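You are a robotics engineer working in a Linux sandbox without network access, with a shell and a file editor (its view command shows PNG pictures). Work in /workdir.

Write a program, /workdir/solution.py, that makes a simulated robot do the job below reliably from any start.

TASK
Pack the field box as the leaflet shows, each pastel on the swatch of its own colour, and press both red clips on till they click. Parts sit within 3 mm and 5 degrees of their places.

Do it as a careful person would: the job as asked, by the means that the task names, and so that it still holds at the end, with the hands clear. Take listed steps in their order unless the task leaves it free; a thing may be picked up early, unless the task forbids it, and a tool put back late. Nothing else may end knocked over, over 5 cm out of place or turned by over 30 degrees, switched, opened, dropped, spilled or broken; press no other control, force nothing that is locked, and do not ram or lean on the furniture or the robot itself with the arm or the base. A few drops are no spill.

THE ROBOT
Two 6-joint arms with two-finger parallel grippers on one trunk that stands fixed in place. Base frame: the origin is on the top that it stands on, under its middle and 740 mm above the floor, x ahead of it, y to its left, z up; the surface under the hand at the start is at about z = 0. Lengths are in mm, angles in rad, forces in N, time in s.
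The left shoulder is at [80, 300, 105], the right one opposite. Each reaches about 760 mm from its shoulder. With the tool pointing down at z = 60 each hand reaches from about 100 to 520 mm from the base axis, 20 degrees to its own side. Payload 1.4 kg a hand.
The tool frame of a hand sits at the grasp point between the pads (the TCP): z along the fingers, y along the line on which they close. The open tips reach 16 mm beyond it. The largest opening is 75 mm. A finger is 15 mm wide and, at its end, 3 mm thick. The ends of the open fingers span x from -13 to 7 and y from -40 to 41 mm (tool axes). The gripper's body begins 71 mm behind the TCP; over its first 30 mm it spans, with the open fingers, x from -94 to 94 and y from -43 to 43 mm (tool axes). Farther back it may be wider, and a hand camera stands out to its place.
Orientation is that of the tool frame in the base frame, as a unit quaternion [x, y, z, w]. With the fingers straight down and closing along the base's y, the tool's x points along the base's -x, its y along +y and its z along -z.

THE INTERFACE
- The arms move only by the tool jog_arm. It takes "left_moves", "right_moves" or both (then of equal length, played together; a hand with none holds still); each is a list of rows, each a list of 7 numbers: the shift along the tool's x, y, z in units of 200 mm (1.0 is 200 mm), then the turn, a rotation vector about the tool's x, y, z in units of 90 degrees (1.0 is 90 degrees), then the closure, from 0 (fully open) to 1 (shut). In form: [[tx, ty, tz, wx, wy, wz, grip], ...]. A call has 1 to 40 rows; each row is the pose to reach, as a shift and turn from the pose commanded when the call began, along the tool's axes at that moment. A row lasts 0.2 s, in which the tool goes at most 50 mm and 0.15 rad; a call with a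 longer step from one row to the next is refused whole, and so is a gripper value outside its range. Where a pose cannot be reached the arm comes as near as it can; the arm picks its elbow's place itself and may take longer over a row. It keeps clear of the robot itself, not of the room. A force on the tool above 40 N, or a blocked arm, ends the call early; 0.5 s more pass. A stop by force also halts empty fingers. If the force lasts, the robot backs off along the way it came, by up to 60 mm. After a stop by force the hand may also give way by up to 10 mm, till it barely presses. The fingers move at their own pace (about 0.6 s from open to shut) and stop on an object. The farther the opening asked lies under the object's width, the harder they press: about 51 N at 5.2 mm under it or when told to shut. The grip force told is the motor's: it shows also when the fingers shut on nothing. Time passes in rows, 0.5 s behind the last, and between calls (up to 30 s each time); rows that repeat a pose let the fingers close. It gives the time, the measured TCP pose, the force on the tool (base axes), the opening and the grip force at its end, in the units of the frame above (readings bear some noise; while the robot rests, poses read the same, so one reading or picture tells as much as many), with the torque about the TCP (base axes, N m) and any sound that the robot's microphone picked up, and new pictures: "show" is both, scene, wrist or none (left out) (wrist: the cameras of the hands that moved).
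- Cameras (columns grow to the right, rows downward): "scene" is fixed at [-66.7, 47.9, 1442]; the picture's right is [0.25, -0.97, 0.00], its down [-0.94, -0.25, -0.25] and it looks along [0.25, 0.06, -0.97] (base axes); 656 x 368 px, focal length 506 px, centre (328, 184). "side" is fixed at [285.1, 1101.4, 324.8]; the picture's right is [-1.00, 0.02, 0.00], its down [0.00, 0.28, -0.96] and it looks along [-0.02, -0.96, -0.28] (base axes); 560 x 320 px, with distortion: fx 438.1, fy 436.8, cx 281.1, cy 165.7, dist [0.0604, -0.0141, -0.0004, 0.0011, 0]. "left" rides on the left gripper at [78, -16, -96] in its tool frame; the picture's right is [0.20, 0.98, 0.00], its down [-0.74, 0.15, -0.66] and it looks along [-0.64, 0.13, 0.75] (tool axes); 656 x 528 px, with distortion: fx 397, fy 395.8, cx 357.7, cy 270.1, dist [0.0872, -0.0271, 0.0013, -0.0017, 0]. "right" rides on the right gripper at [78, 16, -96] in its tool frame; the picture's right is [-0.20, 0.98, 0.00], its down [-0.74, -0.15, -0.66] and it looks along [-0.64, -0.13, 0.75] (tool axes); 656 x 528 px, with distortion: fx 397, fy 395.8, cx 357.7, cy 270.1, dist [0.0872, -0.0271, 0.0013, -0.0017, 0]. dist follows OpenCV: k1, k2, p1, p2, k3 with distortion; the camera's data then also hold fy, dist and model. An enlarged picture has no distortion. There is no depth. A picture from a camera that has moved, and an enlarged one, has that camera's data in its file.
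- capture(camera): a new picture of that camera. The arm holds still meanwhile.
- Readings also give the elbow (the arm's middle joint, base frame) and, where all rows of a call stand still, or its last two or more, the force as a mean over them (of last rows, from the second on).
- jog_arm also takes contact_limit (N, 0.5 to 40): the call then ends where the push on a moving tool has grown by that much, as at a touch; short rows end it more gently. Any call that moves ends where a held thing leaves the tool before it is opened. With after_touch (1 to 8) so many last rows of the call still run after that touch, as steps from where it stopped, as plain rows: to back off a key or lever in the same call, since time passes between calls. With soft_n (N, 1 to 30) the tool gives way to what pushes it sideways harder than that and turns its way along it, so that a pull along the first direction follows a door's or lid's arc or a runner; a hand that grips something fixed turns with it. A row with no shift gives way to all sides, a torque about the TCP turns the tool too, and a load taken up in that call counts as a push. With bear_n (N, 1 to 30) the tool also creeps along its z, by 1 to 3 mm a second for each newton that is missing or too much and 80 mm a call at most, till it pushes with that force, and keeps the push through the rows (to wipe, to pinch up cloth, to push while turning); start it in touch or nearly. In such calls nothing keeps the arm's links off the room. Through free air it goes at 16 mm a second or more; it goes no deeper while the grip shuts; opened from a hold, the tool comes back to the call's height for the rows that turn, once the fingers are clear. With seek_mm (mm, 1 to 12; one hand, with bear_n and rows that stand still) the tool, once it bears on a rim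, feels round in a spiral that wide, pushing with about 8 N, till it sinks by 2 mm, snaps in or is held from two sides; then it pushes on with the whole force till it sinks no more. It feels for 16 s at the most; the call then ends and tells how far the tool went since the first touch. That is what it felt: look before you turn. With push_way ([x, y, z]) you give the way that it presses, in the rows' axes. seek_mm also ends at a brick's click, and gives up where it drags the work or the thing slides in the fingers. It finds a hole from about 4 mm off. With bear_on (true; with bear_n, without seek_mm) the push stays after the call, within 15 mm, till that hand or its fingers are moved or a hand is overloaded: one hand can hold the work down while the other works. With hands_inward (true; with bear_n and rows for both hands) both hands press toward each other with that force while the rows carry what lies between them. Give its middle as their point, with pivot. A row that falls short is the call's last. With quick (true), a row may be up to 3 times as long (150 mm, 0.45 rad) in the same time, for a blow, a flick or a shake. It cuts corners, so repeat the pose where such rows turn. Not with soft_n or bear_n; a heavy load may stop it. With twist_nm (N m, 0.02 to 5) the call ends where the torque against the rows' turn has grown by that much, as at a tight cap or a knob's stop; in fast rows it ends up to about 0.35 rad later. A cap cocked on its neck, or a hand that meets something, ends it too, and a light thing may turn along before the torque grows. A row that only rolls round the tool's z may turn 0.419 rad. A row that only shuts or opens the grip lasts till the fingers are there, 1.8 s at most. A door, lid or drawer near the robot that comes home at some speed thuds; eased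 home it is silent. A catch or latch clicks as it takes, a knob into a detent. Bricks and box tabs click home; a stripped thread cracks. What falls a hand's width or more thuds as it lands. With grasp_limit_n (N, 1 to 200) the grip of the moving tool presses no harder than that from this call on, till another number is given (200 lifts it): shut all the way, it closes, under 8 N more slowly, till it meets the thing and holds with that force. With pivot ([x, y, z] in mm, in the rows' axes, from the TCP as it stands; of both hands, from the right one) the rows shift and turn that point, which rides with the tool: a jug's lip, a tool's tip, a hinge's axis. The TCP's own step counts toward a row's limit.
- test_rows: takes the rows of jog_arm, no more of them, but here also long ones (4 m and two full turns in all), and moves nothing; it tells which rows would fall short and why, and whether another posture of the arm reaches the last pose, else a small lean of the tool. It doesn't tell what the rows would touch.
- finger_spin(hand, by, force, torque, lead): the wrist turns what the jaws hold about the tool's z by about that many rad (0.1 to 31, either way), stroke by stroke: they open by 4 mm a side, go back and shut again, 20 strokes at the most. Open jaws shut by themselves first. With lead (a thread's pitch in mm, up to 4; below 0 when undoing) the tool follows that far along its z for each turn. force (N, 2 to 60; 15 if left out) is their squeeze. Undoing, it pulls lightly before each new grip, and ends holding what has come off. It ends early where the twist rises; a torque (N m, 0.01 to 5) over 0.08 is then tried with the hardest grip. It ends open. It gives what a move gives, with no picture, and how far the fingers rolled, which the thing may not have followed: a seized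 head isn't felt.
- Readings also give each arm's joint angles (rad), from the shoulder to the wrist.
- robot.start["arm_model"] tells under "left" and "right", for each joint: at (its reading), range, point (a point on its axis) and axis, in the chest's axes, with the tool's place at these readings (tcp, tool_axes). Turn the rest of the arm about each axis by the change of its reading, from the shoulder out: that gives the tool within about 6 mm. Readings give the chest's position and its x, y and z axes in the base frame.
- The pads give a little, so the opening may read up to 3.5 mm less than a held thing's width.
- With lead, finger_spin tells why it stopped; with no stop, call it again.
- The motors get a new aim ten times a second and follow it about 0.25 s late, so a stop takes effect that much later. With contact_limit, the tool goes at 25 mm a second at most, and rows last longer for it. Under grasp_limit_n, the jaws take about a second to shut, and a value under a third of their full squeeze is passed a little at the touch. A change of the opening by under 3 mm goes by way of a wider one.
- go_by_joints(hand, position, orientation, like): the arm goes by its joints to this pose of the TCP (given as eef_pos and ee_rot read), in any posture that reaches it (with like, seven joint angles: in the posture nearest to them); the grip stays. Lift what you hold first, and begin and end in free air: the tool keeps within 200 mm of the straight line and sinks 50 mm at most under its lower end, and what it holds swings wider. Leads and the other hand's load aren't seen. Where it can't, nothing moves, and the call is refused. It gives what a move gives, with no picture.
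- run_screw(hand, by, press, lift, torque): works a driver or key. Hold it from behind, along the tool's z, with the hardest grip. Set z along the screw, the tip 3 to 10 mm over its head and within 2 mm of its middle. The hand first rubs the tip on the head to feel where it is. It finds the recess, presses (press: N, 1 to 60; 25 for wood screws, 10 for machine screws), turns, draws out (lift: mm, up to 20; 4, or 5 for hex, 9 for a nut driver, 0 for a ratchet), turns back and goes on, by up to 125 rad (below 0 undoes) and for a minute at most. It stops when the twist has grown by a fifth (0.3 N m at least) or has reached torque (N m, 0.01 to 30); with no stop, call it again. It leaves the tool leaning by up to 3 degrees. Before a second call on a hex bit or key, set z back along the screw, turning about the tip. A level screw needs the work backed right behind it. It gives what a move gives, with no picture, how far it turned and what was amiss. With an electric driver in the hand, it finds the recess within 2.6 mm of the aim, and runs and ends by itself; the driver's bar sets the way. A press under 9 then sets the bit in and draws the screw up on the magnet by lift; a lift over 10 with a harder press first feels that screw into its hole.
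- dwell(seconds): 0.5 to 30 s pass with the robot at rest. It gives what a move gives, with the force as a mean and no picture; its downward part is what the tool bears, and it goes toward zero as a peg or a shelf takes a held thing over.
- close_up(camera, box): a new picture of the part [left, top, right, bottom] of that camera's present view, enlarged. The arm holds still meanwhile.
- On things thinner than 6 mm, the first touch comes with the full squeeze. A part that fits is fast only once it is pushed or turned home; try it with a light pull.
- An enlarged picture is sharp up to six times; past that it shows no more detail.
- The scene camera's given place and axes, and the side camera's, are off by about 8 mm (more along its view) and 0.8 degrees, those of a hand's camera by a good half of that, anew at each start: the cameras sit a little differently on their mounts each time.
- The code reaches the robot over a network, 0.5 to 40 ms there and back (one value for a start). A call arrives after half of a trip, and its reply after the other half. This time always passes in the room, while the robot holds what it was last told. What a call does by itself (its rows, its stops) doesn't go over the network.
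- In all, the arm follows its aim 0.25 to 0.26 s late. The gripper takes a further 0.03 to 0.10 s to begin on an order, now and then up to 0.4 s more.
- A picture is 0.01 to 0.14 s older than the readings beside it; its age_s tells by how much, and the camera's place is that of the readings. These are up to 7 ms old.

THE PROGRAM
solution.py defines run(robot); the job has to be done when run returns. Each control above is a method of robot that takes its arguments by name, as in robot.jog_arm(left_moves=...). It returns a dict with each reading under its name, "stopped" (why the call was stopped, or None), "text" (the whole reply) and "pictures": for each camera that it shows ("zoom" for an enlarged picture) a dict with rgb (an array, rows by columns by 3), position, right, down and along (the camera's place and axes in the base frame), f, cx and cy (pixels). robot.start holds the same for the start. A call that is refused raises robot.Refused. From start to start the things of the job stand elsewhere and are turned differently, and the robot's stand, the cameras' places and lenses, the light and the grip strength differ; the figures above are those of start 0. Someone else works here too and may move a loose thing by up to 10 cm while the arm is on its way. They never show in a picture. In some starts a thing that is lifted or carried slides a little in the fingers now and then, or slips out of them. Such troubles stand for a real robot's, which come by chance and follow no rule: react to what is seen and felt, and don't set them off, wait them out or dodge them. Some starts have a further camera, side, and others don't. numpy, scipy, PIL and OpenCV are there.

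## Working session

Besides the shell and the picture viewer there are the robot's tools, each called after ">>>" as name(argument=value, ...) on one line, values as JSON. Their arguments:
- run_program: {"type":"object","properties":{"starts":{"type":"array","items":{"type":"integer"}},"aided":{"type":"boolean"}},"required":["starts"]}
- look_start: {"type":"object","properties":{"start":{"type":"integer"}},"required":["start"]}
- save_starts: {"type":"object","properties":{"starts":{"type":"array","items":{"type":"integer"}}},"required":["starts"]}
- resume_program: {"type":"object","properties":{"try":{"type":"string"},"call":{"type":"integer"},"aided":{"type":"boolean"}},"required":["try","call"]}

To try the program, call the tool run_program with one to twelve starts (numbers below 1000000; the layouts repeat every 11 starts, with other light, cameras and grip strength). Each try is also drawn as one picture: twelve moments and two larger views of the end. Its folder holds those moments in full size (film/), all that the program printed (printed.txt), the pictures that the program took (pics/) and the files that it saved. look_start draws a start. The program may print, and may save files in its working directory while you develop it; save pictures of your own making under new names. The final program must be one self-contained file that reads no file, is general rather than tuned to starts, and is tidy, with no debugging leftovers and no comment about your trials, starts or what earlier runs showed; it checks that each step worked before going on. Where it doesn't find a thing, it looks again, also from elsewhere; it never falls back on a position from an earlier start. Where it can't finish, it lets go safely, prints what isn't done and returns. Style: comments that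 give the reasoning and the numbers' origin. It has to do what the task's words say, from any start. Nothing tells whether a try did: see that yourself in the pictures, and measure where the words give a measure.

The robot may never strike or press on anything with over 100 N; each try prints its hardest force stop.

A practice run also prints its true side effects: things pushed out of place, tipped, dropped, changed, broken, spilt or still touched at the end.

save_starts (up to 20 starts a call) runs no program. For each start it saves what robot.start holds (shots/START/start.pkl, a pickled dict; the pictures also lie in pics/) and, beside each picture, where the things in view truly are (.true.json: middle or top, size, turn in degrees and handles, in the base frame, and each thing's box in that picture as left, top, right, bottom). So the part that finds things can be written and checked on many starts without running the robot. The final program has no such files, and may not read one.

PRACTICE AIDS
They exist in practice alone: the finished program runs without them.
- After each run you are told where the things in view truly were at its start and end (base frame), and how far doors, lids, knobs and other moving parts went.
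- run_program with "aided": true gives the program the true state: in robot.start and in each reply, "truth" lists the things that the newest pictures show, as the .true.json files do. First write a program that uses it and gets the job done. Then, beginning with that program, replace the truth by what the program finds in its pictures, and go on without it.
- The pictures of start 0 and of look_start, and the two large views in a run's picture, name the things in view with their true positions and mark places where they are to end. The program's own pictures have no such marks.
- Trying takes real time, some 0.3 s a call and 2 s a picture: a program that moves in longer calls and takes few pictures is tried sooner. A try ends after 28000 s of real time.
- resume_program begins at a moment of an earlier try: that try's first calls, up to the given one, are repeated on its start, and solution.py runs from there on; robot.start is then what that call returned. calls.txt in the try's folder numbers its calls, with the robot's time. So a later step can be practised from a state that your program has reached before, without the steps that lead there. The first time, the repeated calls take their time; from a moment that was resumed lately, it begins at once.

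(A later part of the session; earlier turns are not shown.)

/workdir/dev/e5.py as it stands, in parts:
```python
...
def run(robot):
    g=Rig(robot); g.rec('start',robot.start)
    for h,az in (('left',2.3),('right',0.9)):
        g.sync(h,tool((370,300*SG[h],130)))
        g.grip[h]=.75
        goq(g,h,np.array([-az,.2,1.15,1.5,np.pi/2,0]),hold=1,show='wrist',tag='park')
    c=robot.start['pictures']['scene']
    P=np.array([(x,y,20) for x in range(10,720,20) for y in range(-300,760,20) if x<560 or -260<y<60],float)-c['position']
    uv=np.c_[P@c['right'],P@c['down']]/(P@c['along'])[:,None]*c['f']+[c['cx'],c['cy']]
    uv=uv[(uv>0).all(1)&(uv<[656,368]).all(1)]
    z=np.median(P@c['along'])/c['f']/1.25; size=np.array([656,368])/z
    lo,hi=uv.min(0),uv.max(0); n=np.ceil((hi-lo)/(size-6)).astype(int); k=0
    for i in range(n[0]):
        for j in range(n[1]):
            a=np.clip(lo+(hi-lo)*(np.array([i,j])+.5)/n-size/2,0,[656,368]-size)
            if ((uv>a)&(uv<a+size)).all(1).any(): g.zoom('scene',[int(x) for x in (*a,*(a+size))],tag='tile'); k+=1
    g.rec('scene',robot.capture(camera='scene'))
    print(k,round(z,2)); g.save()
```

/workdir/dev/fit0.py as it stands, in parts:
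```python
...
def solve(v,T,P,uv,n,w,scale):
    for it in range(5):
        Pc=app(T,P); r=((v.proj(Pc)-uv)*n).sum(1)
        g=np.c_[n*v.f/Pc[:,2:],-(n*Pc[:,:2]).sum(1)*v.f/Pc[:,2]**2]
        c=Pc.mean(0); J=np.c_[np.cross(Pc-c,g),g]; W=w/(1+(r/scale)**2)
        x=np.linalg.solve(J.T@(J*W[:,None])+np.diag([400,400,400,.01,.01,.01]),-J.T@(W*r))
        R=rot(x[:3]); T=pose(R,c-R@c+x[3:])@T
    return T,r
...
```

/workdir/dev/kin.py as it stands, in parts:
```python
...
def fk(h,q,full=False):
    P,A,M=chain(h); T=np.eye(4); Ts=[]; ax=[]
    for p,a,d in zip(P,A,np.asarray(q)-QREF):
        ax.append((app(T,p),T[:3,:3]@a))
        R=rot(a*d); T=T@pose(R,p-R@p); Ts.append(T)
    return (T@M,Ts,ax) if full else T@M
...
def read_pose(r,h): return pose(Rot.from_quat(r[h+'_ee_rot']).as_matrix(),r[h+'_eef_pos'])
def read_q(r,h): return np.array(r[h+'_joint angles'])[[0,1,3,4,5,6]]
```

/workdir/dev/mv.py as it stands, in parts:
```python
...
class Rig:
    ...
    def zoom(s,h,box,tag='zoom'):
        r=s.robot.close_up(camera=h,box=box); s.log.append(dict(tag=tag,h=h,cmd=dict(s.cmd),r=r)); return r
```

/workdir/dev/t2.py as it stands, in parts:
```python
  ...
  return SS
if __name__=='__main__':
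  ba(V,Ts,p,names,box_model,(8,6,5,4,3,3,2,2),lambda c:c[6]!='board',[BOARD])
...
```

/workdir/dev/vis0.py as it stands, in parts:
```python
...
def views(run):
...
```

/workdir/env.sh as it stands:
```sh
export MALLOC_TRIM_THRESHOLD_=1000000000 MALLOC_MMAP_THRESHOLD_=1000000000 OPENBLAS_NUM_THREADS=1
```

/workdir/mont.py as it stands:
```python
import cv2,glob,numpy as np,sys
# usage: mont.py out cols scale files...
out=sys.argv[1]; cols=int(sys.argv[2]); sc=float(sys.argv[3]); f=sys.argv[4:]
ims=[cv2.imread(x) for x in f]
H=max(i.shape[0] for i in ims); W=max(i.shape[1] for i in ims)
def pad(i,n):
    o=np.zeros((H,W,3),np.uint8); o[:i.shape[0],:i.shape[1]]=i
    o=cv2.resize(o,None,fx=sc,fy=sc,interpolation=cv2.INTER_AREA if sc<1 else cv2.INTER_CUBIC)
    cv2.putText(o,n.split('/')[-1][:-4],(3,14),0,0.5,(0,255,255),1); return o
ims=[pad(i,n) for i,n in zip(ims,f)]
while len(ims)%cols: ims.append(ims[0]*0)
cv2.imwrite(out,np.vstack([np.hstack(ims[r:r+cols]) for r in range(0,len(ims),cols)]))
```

```bash
mkdir -p /workdir/src; cd /workdir; . ./env.sh
cat > src/a_geom.py <<'E'
"""Pack the field box: two dividers, twelve pastels, three covers, two clips.

The scene camera tells roughly where everything lies. The arms' readings are some degrees
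off, so each arm is first calibrated on the box, and every grasp and every insertion is then
steered by fitting block models of the parts to the edges in that hand's own picture.
Lengths are in mm, angles in rad unless a name or call says degrees.
"""
import itertools

import cv2
import numpy as np
from scipy.optimize import least_squares, linear_sum_assignment
from scipy.spatial import ConvexHull
from scipy.spatial.transform import Rotation


class Setback(Exception):
    """A step did not work; the scene is looked at anew and the step tried again."""


# ---------------------------------------------------------------- poses (4 x 4 matrices)

def rot(vector):
    return cv2.Rodrigues(np.asarray(vector, float))[0]


def rotvec(R):
    return Rotation.from_matrix(R).as_rotvec()


def pose(place=(0, 0, 0), R=np.eye(3)):
    T = np.eye(4)
    T[:3, :3], T[:3, 3] = R, place
    return T


def turn(x=0, y=0, z=0):
    """A pure turn, given as a rotation vector in degrees."""
    return pose(R=rot(np.radians([x, y, z])))


def inv(T):
    return pose(-T[:3, :3].T @ T[:3, 3], T[:3, :3].T)


def apply(T, points):
    return np.asarray(points, float) @ T[:3, :3].T + T[:3, 3]


def nudge(step):
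    """The pose for six numbers: a shift, then a rotation vector."""
    return pose(step[:3], rot(step[3:]))


def gap(A, B):
    """The six numbers that lead from A to B, in A's axes."""
    D = inv(A) @ B
    return np.r_[D[:3, 3], rotvec(D[:3, :3])]


def spread(x, y, z, roll, pitch, yaw):
    """Standard deviations of a pose, given in mm and degrees."""
    return np.r_[x, y, z, np.radians([roll, pitch, yaw])]


def unit(v):
    return v / (np.linalg.norm(v, axis=-1, keepdims=True) + 1e-9)


def grid(*axes):
    return np.stack(np.meshgrid(*axes, indexing='ij'), -1).reshape(-1, len(axes))


def heading(T):
    return np.degrees(np.arctan2(T[1, 0], T[0, 0]))


DOWN = turn(y=180)      # the tool with its fingers straight down, closing along y


E
cat > src/b_kit.py <<'E'
# ---------------------------------------------------------------- the kit
# Every part is a stack of blocks with its origin in the middle of its underside and x along
# its length. Sizes and colours (sRGB, on a face that looks up) were measured in close-ups.

WALNUT, FOAM, PAPER = (112, 78, 62), (88, 92, 102), (175, 168, 135)
BRASS, PLYWOOD, LIME = (190, 150, 50), (205, 185, 135), (220, 205, 160)
LINING, CLIP_RED, FINGER_GREY = (35, 35, 35), (160, 45, 45), (58, 58, 56)
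PALETTE = {                                     # in the leaflet's order, bay after bay
    'pink': (215, 135, 175), 'red': (185, 35, 45), 'orange': (215, 120, 40),
    'yellow': (215, 195, 45), 'purple': (105, 50, 150), 'blue': (40, 80, 185),
    'teal': (30, 140, 150), 'green': (55, 145, 55), 'black': (35, 35, 35),
    'brown': (110, 60, 35), 'grey': (135, 135, 135), 'white': (215, 215, 210)}

BAY, ROW = 92, 33                               # pitch of the bays (x) and of the pockets (y)
FLOOR, SWATCH, FOAM_TOP, RIM = 8, 12.3, 19.8, 39.8      # heights in the box
POCKETS = grid([-BAY, 0, BAY], ROW * (np.arange(4) - 1.5))


def block(x, y, z, colour, radius=0.3):
    """Low corner, high corner, colour, edge radius. A lone number spans both sides of 0."""
    x, y = ((-v, v) if np.isscalar(v) else sorted(v) for v in (x, y))
    return (x[0], y[0], z[0], x[1], y[1], z[1], *colour, radius)


def box_blocks():
    """The empty box. Its lead-in chamfers (1.5 wide, 3 deep) are modelled as steps."""
    blocks = [block(144, 84, (0, FLOOR), WALNUT)]
    for s in (-1, 1):
        blocks += [block((s * 134.8, s * 144), 84, (FLOOR, RIM - 3), WALNUT),
                   block((s * 136.3, s * 144), 84, (FLOOR, RIM), WALNUT),
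                   block(136.3, (s * 79.3, s * 84), (FLOOR, RIM), WALNUT)]
        for x, u in grid([-BAY / 2, BAY / 2], [-1, 1]):
            blocks.append(block((x + u * 12.9, x + u * 16.8), (s * 84, s * 88), (20, RIM), BRASS))
    for x in (-BAY, 0, BAY):
        low, high = max(x - 42.6, -134.8), min(x + 42.6, 134.8)
        for s in (-1, 1):
            blocks += [block((low, high), (s * 75, s * 79.3), (FLOOR, RIM - 3), WALNUT),
                       block((low + 1.5, high - 1.5), (s * 76.5, s * 79.3), (FLOOR, RIM), WALNUT),
                       block((x + s * 29.2, low if s < 0 else high), 75, (FLOOR, FOAM_TOP), FOAM)]
        ribs = np.r_[-75, grid(POCKETS[:4, 1], [-9.5, 9.5]).sum(1), 75].reshape(-1, 2)
        blocks += [block((x - 29.2, x + 29.2), rib, (FLOOR, FOAM_TOP), FOAM) for rib in ribs]
        blocks.append(block((x - 30, x + 30), 70, (FLOOR, SWATCH - 0.1), FOAM))
    blocks += [block((x - 28, x + 28), (y - 8.7, y + 8.7), (FLOOR, SWATCH), PAPER, 0)
               for x, y in POCKETS]
    return np.array(blocks)


def pastel_blocks(colour):
    return np.array([block(28, 8.5, (0, 17), colour, 1.5)])


BOX = box_blocks()
DIVIDER = np.array([block(78, 3, (0, 30), LIME, 0.4)])
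COVER = np.array([block(73.2, 41.2, (0, 4), LINING), block(74, 42, (4, 10), PLYWOOD, 0.4),
                  block(22, 7, (8, 28), WALNUT, 1.5)])
CLIP = np.array([block(88, 12, (20, 24), CLIP_RED, 0.4), block((-88, -84.5), 12, (0, 21), CLIP_RED),
                 block((84.5, 88), 12, (0, 21), CLIP_RED), block(25, 6, (22, 36), CLIP_RED, 1.5)])


def corners(blocks):
    return np.array([list(itertools.product(*zip(b[:3], b[3:6]))) for b in blocks])


# The outline of a finger as its camera sees it, from the root over the tip and back along the
# fin: tool x, distance outward from the pad, tool z.
FINGER = np.array([
    (7, 25, -53), (7, 7.9, -13.3), (7, 2.6, 14), (3.1, 2.4, 15.8), (-0.3, 0, 16), (-3.3, 0, 15.3),
    (-6.6, 0, 13.5), (-11.2, 0, 7.1), (-16.1, 0, 2.6), (-20.7, 0.35, -3.3), (-25.6, 0.55, -9),
    (-32, 1.2, -13.6), (-36, 1.3, -20), (-40.7, 1.65, -26), (-46.4, 2, -31.8)])


def finger(points, side, opening):
    return (np.asarray(points, float) + [0, opening / 2, 0]) * [1, side, 1]


def hand_solids(opening):
    """Convex pieces, as their corners in the tool frame, that block the hand camera's view."""
    tip = np.r_[FINGER[1:10], [(7, 0, 16), (7, 0, -13.3), (-25, 6, -13.3)]]
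    root = np.r_[FINGER[:2], FINGER[9:], [(7, 0, -13.3), (7, 0, -60), (7, 25, -60), (-85, 2, -46),
                                          (-85, 25, -55), (-25, 6, -13.3), (-85, 0, -60)]]
    body = grid([-140, -12], [-70, 70], [-58, -150])
    return [finger(p, s, opening) for p in (tip, root) for s in (-1, 1)] + [body]


E
cat > src/c_fit.py <<'E'
# ---------------------------------------------------------------- fitting models to pictures

class View:
    """A picture without lens distortion, and the pose T of its camera."""

    def __init__(self, image, focal, centre, T, valid):
        self.focal, self.centre = np.array(focal, float), np.array(centre, float)
        self.T, self.valid = T, valid
        self.image = cv2.GaussianBlur(image.astype(np.float32), (0, 0), 0.7)    # against grain
        self.solids = []        # whatever hides the scene, as half-spaces in the camera's frame

    @classmethod
    def of(cls, picture, T=None):
        image = picture['rgb']
        valid = np.ones(image.shape[:2], np.uint8)
        focal = picture['f'], picture.get('fy', picture['f'])
        centre = picture['cx'] - 0.5, picture['cy'] - 0.5       # OpenCV counts pixel middles
        if 'dist' in picture:
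            K = np.array([[focal[0], 0, centre[0]], [0, focal[1], centre[1]], [0, 0, 1]])
            maps = cv2.initUndistortRectifyMap(K, np.array(picture['dist'], float), None, K,
                                               valid.shape[::-1], cv2.CV_32FC1)
            image = cv2.remap(image, *maps, cv2.INTER_CUBIC, borderMode=cv2.BORDER_REPLICATE)
            valid = cv2.remap(valid, *maps, cv2.INTER_NEAREST)
        return cls(image, focal, centre, camera_pose(picture) if T is None else T, valid)

    def project(self, points):
        p = apply(inv(self.T), points)
        return p[..., :2] / np.maximum(p[..., 2:], 1) * self.focal + self.centre

    def rays(self, pixels):
        xy = (np.asarray(pixels, float) - self.centre) / self.focal
        return np.concatenate([xy, np.ones_like(xy[..., :1])], -1) @ self.T[:3, :3].T

    def on_level(self, pixels, z):
        d = self.rays(pixels)
        return self.T[:3, 3] + d * (z - self.T[2, 3]) / np.minimum(d[..., 2:], -1e-3)

    def colours(self, pixels):
        return sample(self.image, pixels)

    def hide(self, T, solids):
        """From now on skip what lies behind these convex pieces, given in the frame T."""
        self.solids += [ConvexHull(apply(inv(self.T) @ T, s)).equations for s in solids]

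    def sees(self, points, margin=1.0):
        seen = sample(self.valid, self.project(points), cv2.INTER_NEAREST) > 0
        p = apply(inv(self.T), points)
        for planes in self.solids:
            rate = p @ planes[:, :3].T
            t = (margin - planes[:, 3]) / np.where(abs(rate) < 1e-9, 1e-9, rate)
            enter = np.where(rate < 0, t, 0).max(1)
            seen &= enter > np.where(rate >= 0, t, 1).min(1).clip(max=1)
        return seen & (p[:, 2] > 20)


def camera_pose(picture):
    U, _, V = np.linalg.svd(np.c_[picture['right'], picture['down'], picture['along']])
    return pose(picture['position'], U @ V)


def sample(image, pixels, mode=cv2.INTER_LINEAR):
    """The image's values at any array of pixels; 0 outside of it."""
    pixels = np.asarray(pixels, np.float32)
    shape = pixels.shape[:-1] + image.shape[2:]
    if not pixels.size:
        return np.zeros(shape, image.dtype)
    rows = pixels.reshape(-1, pixels.shape[-2] if pixels.ndim > 2 else 1, 2)
    return cv2.remap(image, rows, None, mode).reshape(shape)


def cast(blocks, eye, points):
    """For the rays from the eye through the points: the block hit first (-1: none), and
    the colour seen there, with upright faces at 0.6 of a top face's brightness."""
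    d = points - eye
    slope = (1 / np.where(abs(d) < 1e-9, 1e-9, d)).T
    depth, which, top = np.full(len(d), np.inf), np.full(len(d), -1), np.zeros(len(d), bool)
    for k, b in enumerate(blocks):
        low, high = (b[:3] - eye)[:, None] * slope, (b[3:6] - eye)[:, None] * slope
        near = np.minimum(low, high)
        enter = near.max(0)
        hit = (enter <= np.maximum(low, high).min(0)) & (enter > 0) & (enter < depth)
        depth[hit], which[hit], top[hit] = enter[hit], k, near[2, hit] == enter[hit]
    return which, blocks[which, 6:9] * np.where(top, 1, 0.6)[:, None]


def likeness(seen, colour):
    """1 where a colour seen could be this one, shaded or with some glare; toward 0 where not."""
    colour = np.asarray(colour, np.float32)
    hue, tint = (c - c.mean(-1, keepdims=True) for c in (seen, colour))
    level = (seen.mean(-1) + 10) / (colour.mean(-1) + 10)
    shade = level.clip(0.4, 1.4)
    size = np.linalg.norm(tint, axis=-1)
    share = ((hue * tint).sum(-1) / (size ** 2 + 1)).clip(0.55 * shade.clip(max=1), 1.3 * shade)
    off = np.linalg.norm(hue - share[..., None] * tint, axis=-1)
    allowed = 4 + shade * (0.09 * colour.mean(-1) + 0.14 * size)
    return 1 / (1 + (off / allowed) ** 4 + (np.log(level / shade) / 0.35) ** 2)


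class Edges:
    """Points on the edges of a model that a view should show, with the colours on both sides."""

    def __init__(self, view, T, points, along, outward, inner, outer):
        keep = view.sees(apply(T, points + outward)) & view.sees(apply(T, points - outward))
        self.view = view
        self.points, self.along, self.outward = points[keep], along[keep], outward[keep]
        self.inner, self.outer = inner[keep], outer[keep]       # outer is nan where not known

    @classmethod
    def of_blocks(cls, view, T, blocks, others=None):
        """The blocks' edges every 3 mm; `others` hide and back them but are not fitted."""
        eye = apply(inv(T), view.T[:3, 3])
        rows = []
        for k, b in enumerate(blocks):
            for axis in range(3):
                half = (b[3 + axis] - b[axis]) / 2 - b[9] - 1
                count = int(half / 1.5)
                steps = ((np.arange(count) + 0.5) / max(count, 1) * 2 - 1) * half
                rows.append(grid([k], [axis], [-1, 1], [-1, 1], steps))
        k, axis, s1, s2, step = np.vstack(rows).T
        k, axis = k.astype(int), axis.astype(int)
        b, along = blocks[k], np.eye(3)[axis]
        n1, n2 = np.eye(3)[(axis + 1) % 3] * s1[:, None], np.eye(3)[(axis + 2) % 3] * s2[:, None]
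        radius = b[:, 9:]
        core = (b[:, :3] + b[:, 3:6]) / 2 + along * step[:, None]
        core += ((b[:, 3:6] - b[:, :3]) / 2 - radius) * (n1 + n2)
        front1, front2 = (((eye - core) * n).sum(1, keepdims=True) > radius for n in (n1, n2))
        outward = unit(np.cross(along, eye - core))
        outward *= np.sign((outward * np.where(front1, n2, n1)).sum(1, keepdims=True))
        # A rounded edge shows at its middle between two faces in view, else at its outline.
        points = core + radius * np.where(front1 & front2, (n1 + n2) / np.sqrt(2), outward)
        keep = (front1 | front2)[:, 0]
        keep[keep] = view.sees(apply(T, points[keep]))
        k, points, along, outward, radius = (a[keep] for a in (k, points, along, outward, radius))

        scene = blocks if others is None else np.vstack([blocks, others])
        pixel = np.linalg.norm(points - eye, axis=1, keepdims=True) / view.focal[0]
        keep = cast(scene, eye, points - outward * 0.05)[0] == k
        points, along, outward, radius, pixel = (a[keep] for a in (points, along, outward, radius, pixel))
        inner = cast(scene, eye, points - outward * 1.6 * pixel)[1]
        behind, outer = cast(scene, eye, points + outward * (1.6 * pixel + 0.42 * radius))
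        keep = (behind < 0) | (np.linalg.norm(outer - inner, axis=1) > 20)
        outer[behind < 0] = np.nan
        return cls(view, T, *(a[keep] for a in (points, along, outward, inner, outer)))

    def scan(self, T, reach):
        """Rate the places up to `reach` mm to both sides of each point as its edge (0 to 1)."""
        view, R = self.view, T[:3, :3]
        points = apply(T, self.points)
        self.at = view.project(points)
        tangent = unit(view.project(points + 0.1 * self.along @ R.T) - self.at)
        self.normal = tangent[:, ::-1] * [-1, 1]
        rate = ((view.project(points + 0.1 * self.outward @ R.T) - self.at) * self.normal).sum(1)
        self.normal *= np.sign(rate)[:, None]
        self.scale = abs(rate) * 10                                     # pixels per mm
        n = int(2 * reach * np.median(self.scale)) + 2
        self.offsets = np.arange(-n, n + 1) / 2                         # half-pixel steps
        line = self.at[:, None] + np.arange(-n - 5, n + 6)[:, None] / 2 * self.normal[:, None]
        seen = sum(view.colours(line + a * tangent[:, None]) for a in (-1.5, 0, 1.5)) / 3
        step = seen[:, 7:-3] - seen[:, 3:-7]
        known = ~np.isnan(self.outer[:, 0])
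        self.strength = np.empty(step.shape[:2], np.float32)
        # Between two known colours the step must go the right way; against an unknown
        # background, the inner side must have the part's colour and the outer rather not.
        change = (self.outer - self.inner)[known]
        full = np.linalg.norm(change, axis=1, keepdims=True).clip(40, 110) * 0.3
        self.strength[known] = (step[known] * unit(change)[:, None]).sum(2).clip(0) / full
        like = likeness(seen[~known], self.inner[~known, None] * 0.5 + self.inner[~known, None] * 0.5)
        self.strength[~known] = (np.linalg.norm(step[~known], axis=2) / 18
                                 * like[:, :-10] * (1 - 0.5 * like[:, 10:]))
        inside = sample(view.valid, line, cv2.INTER_NEAREST)
        self.strength *= inside[:, :-10] * inside[:, 10:]

    def match(self, T, reach):
        """The plane through the camera and the best edge near each point, and a weight."""
        self.scan(T, reach)
        s, index = self.strength, np.arange(len(self.at))
        peak = (s[:, 1:-1] >= s[:, :-2]) & (s[:, 1:-1] > s[:, 2:])
        near = np.exp(-(self.offsets[1:-1] / (reach * self.scale[:, None] + 1)) ** 2)
        merit = peak * s[:, 1:-1].clip(max=1.5) * near
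        k = merit.argmax(1) + 1
        before, best, after = s[index, k - 1], s[index, k], s[index, k + 1]
        offset = self.offsets[k] + ((before - after) / (before - 2 * best + after - 1e-9) / 4).clip(-1, 1)
        rays = self.view.rays(self.at + offset[:, None] * self.normal)
        self.planes = unit(np.cross(rays, self.along @ T[:3, :3].T))
        self.weight = (merit.max(1) > 0) * ((best - 0.2) / 0.6).clip(0, 1)

    def misses(self, T):
        return ((apply(T, self.points) - self.view.T[:3, 3]) * self.planes).sum(1)


class Fit:
    """The pose T of a model that best explains the edges in some views, near a guess.

    `edges` gives the model's Edges for a view and a pose. `doubt` holds the standard deviations
    of the guess in the model's own axes. `support` is the share of the edges that were found
    where they should be; `sure` is the inverse covariance that the views alone give.
    """

    def __init__(self, views, edges, guess, doubt, start=None, reach=4.0):
        self.T = guess if start is None else start
        self.support, self.count, self.sure = 0.0, 0, np.zeros((6, 6))
        for stage, width in enumerate([reach * 0.7 ** k for k in range(9) if reach * 0.7 ** k > 1] + [0.8]):
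            if stage % 3 == 0:
                self.sets = [e for e in (edges(v, self.T) for v in views) if len(e.points) > 3]
                if not self.sets:
                    return
                if stage == 0 and start is None:
                    self.T = self.search(doubt)
            for e in self.sets:
                e.match(self.T, width)
            for _ in range(3):
                self.improve(guess, doubt, width / 2)
        found = np.concatenate([e.weight * (abs(e.misses(self.T)) < 0.5 + 0.7 / e.scale) for e in self.sets])
        self.support, self.count = found.mean(), len(found)

    def search(self, doubt):
        """Try all shifts and turns in the model's own plane within 2.5 deviations."""
        e = self.sets[0]
        arm = np.linalg.norm(e.points[:, :2], axis=1).max()
        span = 2.5 * doubt[[0, 1, 5]] * [1, 1, arm]
        pitch = max(1.0, span.max() / 9)
        tries = grid(*(np.arange(-(s // pitch), s // pitch + 1) * pitch for s in span)) / [1, 1, arm]
        e.scan(self.T, np.hypot(*span[:2]) + span[2] / 2)
        pick = slice(None, None, len(e.points) // 300 + 1)
        width = int(pitch * np.median(e.scale)) * 2 + 1
        merit = cv2.blur(cv2.dilate(e.strength[pick].clip(max=1), np.ones((1, width))), (width, 1))
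        rates = np.c_[e.outward[:, :2], np.cross(e.points, e.outward)[:, 2]] * e.scale[:, None] * 2
        columns = (tries @ rates[pick].T + len(e.offsets) / 2).astype(int).clip(0, len(e.offsets) - 1)
        score = merit[np.arange(len(merit)), columns].mean(1)
        x, y, yaw = tries[(score - 0.004 * ((tries / doubt[[0, 1, 5]]) ** 2).sum(1)).argmax()]
        return self.T @ nudge([x, y, 0, 0, 0, yaw])

    def improve(self, guess, doubt, tolerance):
        """One robust Gauss-Newton step. A point counts as good to 0.7 mm, although it is found
        far more finely, because neighbours share the model's errors."""
        self.sure, pull = np.zeros((6, 6)), np.zeros(6)
        for e in self.sets:
            miss, normals = e.misses(self.T), e.planes @ self.T[:3, :3]
            J = np.c_[normals, np.cross(e.points, normals)]
            weight = e.weight / (1 + (miss / tolerance) ** 2) / 0.7 ** 2
            self.sure += J.T @ (J * weight[:, None])
            pull -= J.T @ (weight * miss)
        pull += gap(self.T, guess) / doubt ** 2
        self.T = self.T @ nudge(np.linalg.solve(self.sure + np.diag(doubt ** -2.0), pull))


def fit_blocks(views, blocks, guess, doubt, others=None, **options):
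    return Fit(views, lambda v, T: Edges.of_blocks(v, T, blocks, others), guess, doubt, **options)


E
cat > dev/lib.py <<'E'
import glob,pickle,json,time,sys,os
def load(parts=None):
    g={}
    src=''.join(open(f).read() for f in sorted(glob.glob('/workdir/src/*.py')) if parts is None or os.path.basename(f)[0] in parts)
    open('/workdir/v/all.py','w').write(src)
    exec(compile(src,'/workdir/v/all.py','exec'),g); return g
import numpy as np, cv2
np.set_printoptions(precision=2,suppress=True,linewidth=170)
def show(g,view,fits,sc=2,img=None):
    if img is None: img=cv2.resize(view.image.clip(0,255).astype(np.uint8)[...,::-1],None,fx=sc,fy=sc,interpolation=cv2.INTER_CUBIC)
    for f in fits:
        for e in getattr(f,'sets',[]):
            if e.view is not view: continue
            uv=(view.project(g['apply'](f.T,e.points))+.5)*sc-.5
            ok=e.weight*(abs(e.misses(f.T))<0.5+0.7/e.scale)
            for u,o in zip(uv,ok): cv2.circle(img,(int(round(u[0])),int(round(u[1]))),1 if sc>1.5 else 0,(0,255,0) if o>.5 else (0,255,255) if o>0 else (255,0,255),-1)
    return img
E
cat > dev/t12.py <<'E'
from lib import *
g=load('abc'); globals().update(g)
import kin
# check kinematics in other starts
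for s in range(11,22):
    L=pickle.load(open(f'runs/009_start{s}/log.pkl','rb')); e=[]
    for l in L:
        r=l['r']
        if 'left_eef_pos' in r:
            for h in ('left','right'): e.append(abs(gap(kin.fk(h,kin.read_q(r,h)),kin.read_pose(r,h))[:3]).max())
    r=L[0]['r']; X=inv(kin.read_pose(r,'left'))@camera_pose(r['pictures']['left']); c=r['pictures']['left']
    print(s,round(max(e),2),X[:3,3],X[:3,2],c['f'],c['cx'],c['cy'],c['rgb'].shape,r['chest position'],round(r['pictures']['scene']['f']),r['pictures']['scene']['rgb'].shape,'dist' in r['pictures']['scene'])
print(r.keys()); print(L[2]['r']['text'])
E
python3 dev/t12.py
```

```text
11 0.32 [ 78.29 -16.34 -96.99] [-0.64  0.13  0.75] 397.0 357.7 270.1 (528, 656, 3) [-0.1, 0.0, 105.0] 398 (368, 656, 3) False
12 0.52 [ 78.67 -16.34 -96.77] [-0.64  0.13  0.75] 397.0 357.7 270.1 (528, 656, 3) [-0.1, -0.2, 105.1] 506 (368, 656, 3) False
13 0.58 [ 78.39 -16.14 -97.24] [-0.64  0.13  0.75] 397.0 357.7 270.1 (528, 656, 3) [-0.0, -0.1, 105.1] 506 (368, 656, 3) False
14 0.48 [ 78.09 -16.54 -97.04] [-0.64  0.13  0.75] 397.0 357.7 270.1 (528, 656, 3) [-0.0, 0.0, 104.9] 333 (368, 656, 3) False
15 0.56 [ 78.05 -15.89 -97.14] [-0.64  0.13  0.75] 397.0 357.7 270.1 (528, 656, 3) [-0.0, -0.0, 105.1] 452 (368, 656, 3) False
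16 0.36 [ 78.48 -16.05 -96.99] [-0.64  0.13  0.75] 397.0 357.7 270.1 (528, 656, 3) [-0.1, -0.1, 105.1] 378 (368, 656, 3) False
17 0.49 [ 78.45 -16.29 -97.23] [-0.64  0.13  0.76] 397.0 357.7 270.1 (528, 656, 3) [-0.1, 0.1, 104.9] 416 (368, 656, 3) False
18 0.38 [ 78.18 -16.24 -96.97] [-0.64  0.13  0.75] 397.0 357.7 270.1 (528, 656, 3) [-0.1, -0.1, 105.0] 506 (368, 656, 3) False
19 0.42 [ 78.43 -16.74 -96.91] [-0.64  0.13  0.75] 397.0 357.7 270.1 (528, 656, 3) [-0.0, 0.1, 105.1] 506 (368, 656, 3) False
20 0.31 [ 78.15 -15.99 -97.01] [-0.64  0.13  0.75] 397.0 357.7 270.1 (528, 656, 3) [0.1, 0.1, 105.0] 491 (368, 656, 3) False
21 0.57 [ 78.03 -16.25 -97.19] [-0.64  0.13  0.75] 397.0 357.7 270.1 (528, 656, 3) [-0.1, 0.2, 105.0] 506 (368, 656, 3) False
dict_keys(['stopped', 'text', 'time_s', 'left_eef_pos', 'left_ee_rot', 'left_contact_force', 'left_moment', 'left_grip_width', 'left_gripper_force', 'left_joint angles', 'left_elbow', 'right_eef_pos', 'right_ee_rot', 'right_contact_force', 'right_moment', 'right_grip_width', 'right_gripper_force', 'right_joint angles', 'right_elbow', 'chest position', 'chest axes', 'pictures', 'arm_model'])
time_s: 6.9
left_eef_pos: [-157.2, 542.0, 232.8]
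left_ee_rot: [0.903, -0.406, -0.132, -0.058]
left_contact_force: [-1.6, 1.0, 1.1]
left_moment: [0.03, -0.02, -0.01]
left_grip_width: 18.9
left_gripper_force: 0.1
left_joint angles: [-2.3, 0.201, 0.0, 1.15, 1.499, 1.573, -0.003]
left_elbow: [10.0, 353.1, 363.4]
right_eef_pos: [397.5, -296.8, 120.8]
right_ee_rot: [0.0, 1.0, 0.003, -0.015]
right_contact_force: [0.1, 0.6, -0.1]
right_moment: [-0.01, 0.01, -0.03]
right_grip_width: 74.9
right_gripper_force: 0.1
right_joint angles: [0.007, 0.459, 0.0, 1.281, 1.431, 1.566, 0.005]
right_elbow: [196.2, -300.2, 342.8]
left joints allow a turn about the tool's z of: [2.094, -2.094]
chest position: [-0.1, 0.2, 105.0]
chest axes: [[1.0, 0.0, 0.0], [0.0, 1.0, 0.0], [0.0, 0.0, 1.0]]
```

```bash
cd /workdir; . ./env.sh
python3 - <<'E'
s=open('src/c_fit.py').read()
s=s.replace("self.T, self.valid = T, valid\n","self.T, self.raw, self.valid = T, image, valid\n")
s=s.replace("self.inner[~known, None] * 0.5 + self.inner[~known, None] * 0.5","self.inner[~known, None]")
open('src/c_fit.py','w').write(s)
E
cat > src/d_find.py <<'E'
# ---------------------------------------------------------------- finding parts anywhere

class Plan(View):
    """Pictures from one place, joined and turned into a view straight down on a region."""
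    LEVEL = 20          # about the height of the parts' tops
    PIXEL = 1.25        # mm; a divider's top is then five pixels wide

    def __init__(self, views, low, high):
        eye = views[0].T[:3, 3]
        size = tuple(int(n) for n in (np.array(high) - low) / self.PIXEL)
        focal = (eye[2] - self.LEVEL) / self.PIXEL
        self.T, self.focal = pose(eye) @ turn(x=180), np.array([focal, focal])
        self.centre = np.array([eye[0] - low[0], high[1] - eye[1]]) / self.PIXEL
        image, valid = np.zeros((size[1], size[0], 3), np.uint8), np.zeros(size[::-1], np.uint8)
        rays = self.rays([(0, 0), (1, 0), (0, 1)])
        for v in views:
            K = np.array([[v.focal[0], 0, v.centre[0]], [0, v.focal[1], v.centre[1]], [0, 0, 1]])
            H = K @ v.T[:3, :3].T @ np.c_[rays[1] - rays[0], rays[2] - rays[0], rays[0]]
            inner = cv2.erode(v.valid, np.ones((5, 5)), borderValue=0)
            seen = cv2.warpPerspective(inner, H, size, flags=cv2.WARP_INVERSE_MAP) > 0
            image[seen] = cv2.warpPerspective(v.raw, H, size, flags=cv2.WARP_INVERSE_MAP | cv2.INTER_CUBIC)[seen]
            valid[seen] = 1
        super().__init__(image, self.focal, self.centre, self.T, valid)
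        self.solids = [np.c_[s[:, :3] @ views[0].T[:3, :3].T @ self.T[:3, :3], s[:, 3]] for s in views[0].solids]
        # For 16 directions: how clear an edge runs across it at or next to each pixel, 0 to 15.
        gx, gy = (cv2.Sobel(self.image, cv2.CV_32F, *d, scale=1 / 8) for d in ((1, 0), (0, 1)))
        xx, xy, yy = (cv2.transform(a * b, np.ones((1, 3))) for a, b in ((gx, gx), (gx, gy), (gy, gy)))
        self.across = []
        for angle in np.arange(16) * np.pi / 16:
            c, s = float(np.cos(angle)), float(np.sin(angle))
            power = 3 * (c * c * xx + 2 * c * s * xy + s * s * yy) - 2 * (xx + yy)
            clear = np.sqrt(power.clip(0))
            clear = (16.5 * clear / (clear + 7)).clip(max=15).astype(np.uint8)
            self.across.append(cv2.dilate(clear, np.ones((3, 3))))

    def rectangles(self, top, count):
        """The best places for the top face of this block, as (score, pose) with its part
        standing at z = 4, midway between table and board."""
        level = top[5] + 4
        half = (top[3:5] - top[9] / 3) * self.focal[0] / (self.T[2, 3] - level)
        pad = int(np.hypot(*half)) + 2
        maps = [np.pad(m, pad) for m in self.across]
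        rows, columns = self.valid.shape
        best, angles = np.zeros((rows, columns), np.uint16), np.zeros((rows, columns), np.float32)
        for angle in np.linspace(0, np.pi, int(min(half[0], 70) * 1.2), endpoint=False):
            axes = np.array([[np.cos(angle), np.sin(angle)], [-np.sin(angle), np.cos(angle)]])
            pairs = []
            for k in (0, 1):
                edge = maps[int(round(angle / np.pi * 16) + 8 * k) % 16]
                sides = []
                for sign in (-1, 1):
                    total = np.zeros((rows, columns), np.uint8)
                    for t in np.linspace(-1, 1, 8) * max(half[1 - k] - 3, 0.5):
                        u, v = np.round(pad + sign * half[k] * axes[k] + t * axes[1 - k]).astype(int)
                        total += edge[v:v + rows, u:u + columns]
                    sides.append(total)
                pairs.append(cv2.multiply(*sides, scale=1 / 60))
            score = cv2.multiply(*pairs, dtype=cv2.CV_16U)
            angles[score > best] = angle
            best = cv2.max(best, score)
        found = []
        for _ in range(count):
            _, score, _, (u, v) = cv2.minMaxLoc(best)
            cv2.circle(best, (u, v), int(min(half[1], 12)) + 3, 0, -1)
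            place = self.on_level((u, v), level) - [0, 0, top[5]]
            found.append(((score / 240 ** 2) ** 0.25, pose(place) @ turn(z=-np.degrees(angles[v, u]))))
        return found


def colour_at(view, T, x, y, z):
    """The median colour on a patch of a part, or None where it is hidden."""
    points = apply(T, grid(x, y, [z]))
    points = points[view.sees(points)]
    return np.median(view.colours(view.project(points)), 0) if len(points) > 3 else None


E
cat > dev/t13.py <<'E'
from lib import *
g=load('abcd'); globals().update(g)
def truth(s):
    return json.load(open(glob.glob(f'shots/{s%11}/pics/*scene*.true.json')[0]))['things']
def plan(s):
    L=pickle.load(open(f'runs/009_start{s}/log.pkl','rb'))
    V=[View.of(L[-1]['r']['pictures']['scene'])]+[View.of(l['r']['pictures']['zoom']) for l in L if l['tag']=='tile']
    return Plan(V,(-20,-400),(740,820))
if __name__=='__main__':
  for s in map(int,sys.argv[1:]):
    t=time.time(); P=plan(s); t1=time.time()
    img=P.raw[...,::-1].copy()
    for top,n,col in ((pastel_blocks((0,0,0))[0],40,(0,255,255)),(COVER[2],0,(255,0,255)),(CLIP[0],6,(255,255,0)),(DIVIDER[0],6,(0,0,255)),(np.array(block(144,84,(0,RIM),WALNUT)),3,(0,255,0))):
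        for sc,T in P.rectangles(top,n):
            q=P.project(apply(T,[(a*top[3],b*top[4],top[5]) for a,b in ((1,1),(1,-1),(-1,-1),(-1,1))]))
            cv2.polylines(img,[q.round().astype(np.int32)],True,col,1); cv2.putText(img,'%d'%(sc*100),tuple(q[0].astype(int)),0,.35,col)
    print(t1-t,time.time()-t1); cv2.imwrite(f'v/p{s}.png',img)
E
python3 dev/t13.py 11 13 14; python3 mont.py v/a.png 3 1.0 v/p11.png v/p13.png v/p14.png
```

```text
1.2865002155303955 6.88420557975769
1.0276331901550293 7.930305480957031
0.315798282623291 6.429599761962891
```

View /workdir/v/a.png

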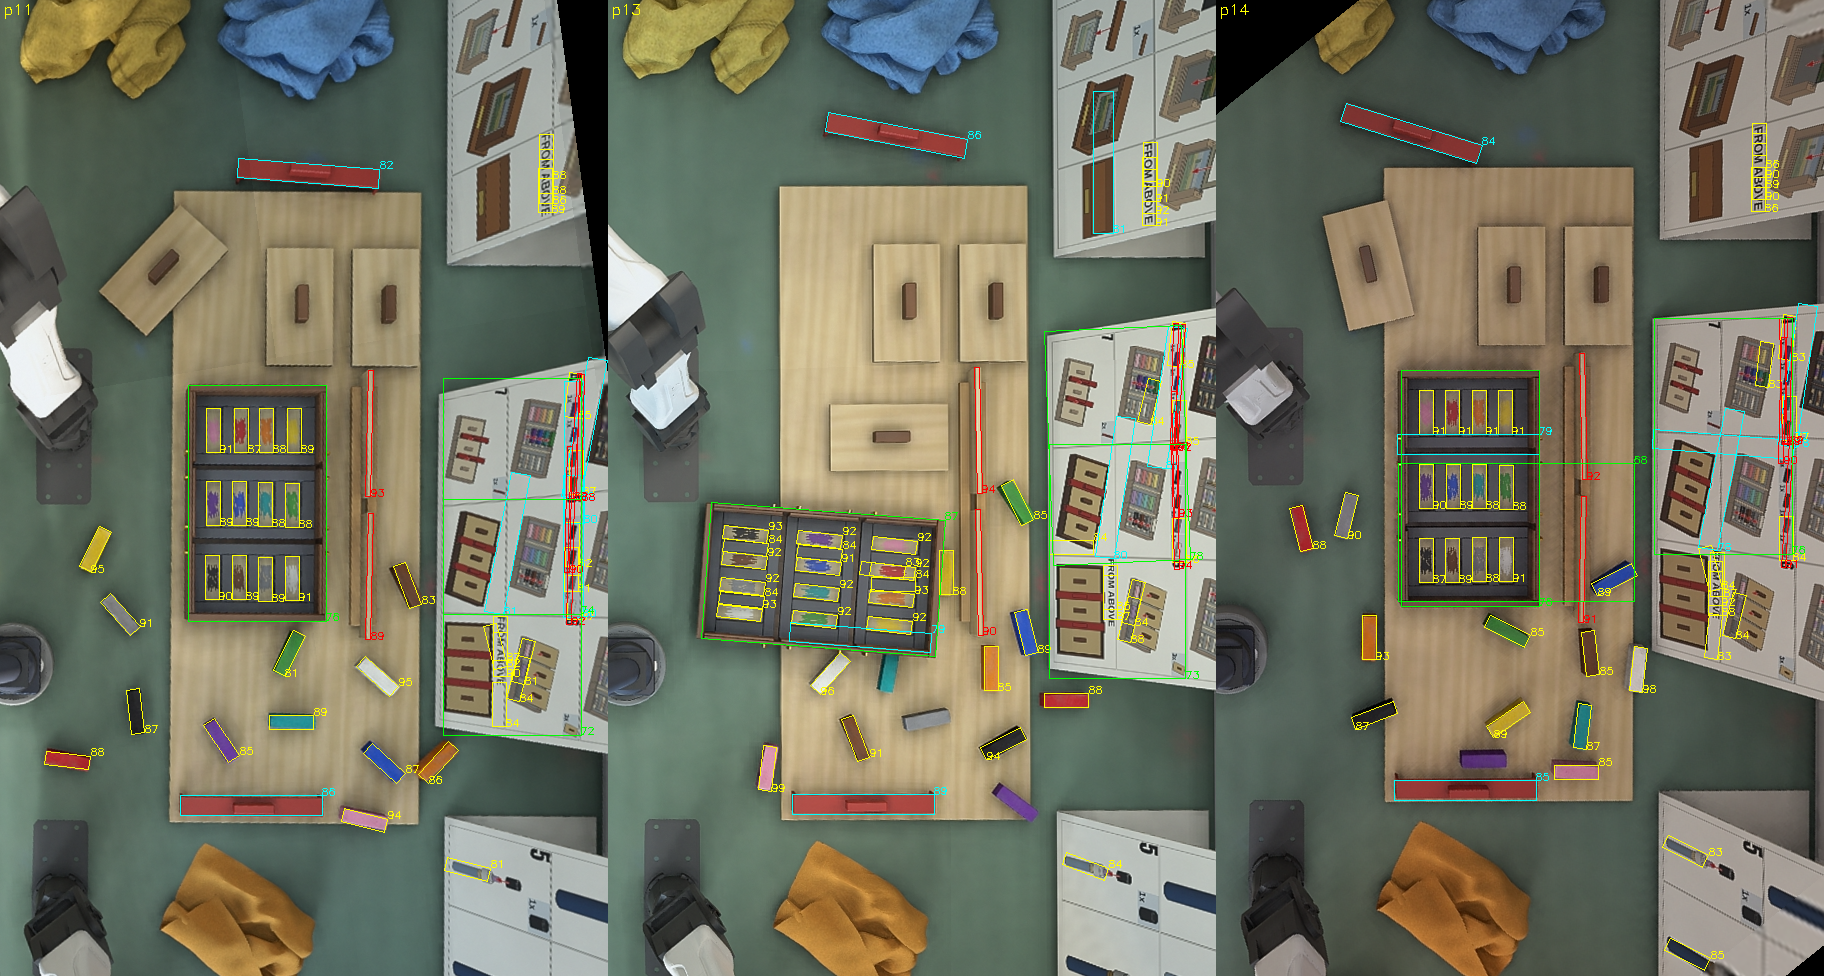

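```bash
cd /workdir; . ./env.sh; python3 - <<'E'
import json,glob
for t in json.load(open(glob.glob('shots/2/pics/*scene*.true.json')[0]))['things']: print(t['name'],t['centre'],t['yaw'],t['tilt'],t['foot_top_z'])
import cv2
ims=[cv2.imread(f) for f in sorted(glob.glob('runs/009_start13/pics/*zoom.png'))]; print(len(ims))
for f in glob.glob('shots/*/pics/*scene*.true.json'):
    for t in json.load(open(f))['things']:
        if t['tilt']>0 and t['tilt']!=90: print(f[6:8],t['name'][:8],t['centre'],t['yaw'],t['tilt'],t['foot_top_z'],end=' | ')
E
ls runs/009_start13/pics/*.png; python3 mont.py v/a.png 2 1.4 runs/009_start13/pics/008_zoom.png runs/009_start13/pics/009_zoom.png runs/009_start13/pics/000_left.png runs/009_start13/pics/000_right.png
```

```text
field box [239.0, 104.0, 33.0] 176.0 5 [-2.0, 67.0]
chunky pastel [400.0, 111.0, 17.0] -94.0 0 [8.0, 25.0]
chunky pastel [457.0, -8.0, 17.0] -90.0 0 [8.0, 25.0]
chunky pastel [553.0, -50.0, 9.0] -180.0 0 [0.0, 17.0]
chunky pastel [179.0, -132.0, 9.0] 79.0 0 [0.0, 17.0]
chunky pastel [491.0, 199.0, 17.0] -57.0 0 [8.0, 25.0]
chunky pastel [330.0, -9.0, 17.0] 80.0 0 [8.0, 25.0]
chunky pastel [500.0, 36.0, 17.0] 105.0 0 [8.0, 25.0]
chunky pastel [488.0, -176.0, 17.0] 143.0 0 [8.0, 25.0]
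chunky pastel [256.0, -13.0, 17.0] 48.0 0 [8.0, 25.0]
chunky pastel [377.0, -72.0, 17.0] -169.0 0 [8.0, 25.0]
chunky pastel [288.0, -95.0, 17.0] -67.0 0 [8.0, 25.0]
chunky pastel [473.0, -102.0, 17.0] -150.0 0 [8.0, 25.0]
foam-lined cover [332.0, 281.0, 22.0] 90.0 0 [8.0, 36.0]
foam-lined cover [355.0, 450.0, 22.0] 0.0 0 [8.0, 36.0]
foam-lined cover [463.0, 450.0, 22.0] 0.0 0 [8.0, 36.0]
4
3/ chunky p [183.0, -86.0, 14.0] -154.0 11 [0.0, 28.0] | 3/ foam-lin [176.0, 476.0, 20.0] 13.0 6 [0.0, 40.0] | 5/ chunky p [529.0, -101.0, 13.0] 176.0 10 [0.0, 27.0] | 5/ foam-lin [162.0, 469.0, 20.0] -61.0 4 [0.0, 39.0] | 9/ chunky p [521.0, -156.0, 14.0] 166.0 12 [0.0, 29.0] | 9/ foam-lin [189.0, 494.0, 21.0] -56.0 5 [0.0, 43.0] | 2/ field bo [239.0, 104.0, 33.0] 176.0 5 [-2.0, 67.0] | 6/ foam-lin [190.0, 473.0, 21.0] -78.0 5 [0.0, 43.0] | 7/ foam-lin [168.0, 454.0, 19.0] 14.0 5 [0.0, 39.0] | 0/ chunky p [529.0, -118.0, 13.0] -141.0 10 [0.0, 27.0] | 0/ foam-lin [183.0, 495.0, 21.0] -44.0 5 [0.0, 42.0] | 10 chunky p [177.0, -126.0, 13.0] -139.0 10 [0.0, 26.0] | 10 foam-lin [172.0, 488.0, 20.0] 90.0 5 [0.0, 40.0] | 4/ chunky p [450.0, -220.0, 13.0] -135.0 10 [0.0, 26.0] | 1/ chunky p [194.0, -145.0, 16.0] -146.0 17 [0.0, 32.0] | 1/ foam-lin [177.0, 455.0, 20.0] -131.0 5 [0.0, 41.0] | runs/009_start13/pics/000_left.png
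runs/009_start13/pics/000_right.png
runs/009_start13/pics/000_scene.png
runs/009_start13/pics/000_side.png
runs/009_start13/pics/002_left.png
runs/009_start13/pics/005_right.png
runs/009_start13/pics/006_zoom.png
runs/009_start13/pics/007_zoom.png
runs/009_start13/pics/008_zoom.png
runs/009_start13/pics/009_zoom.png
runs/009_start13/pics/010_scene.png
```

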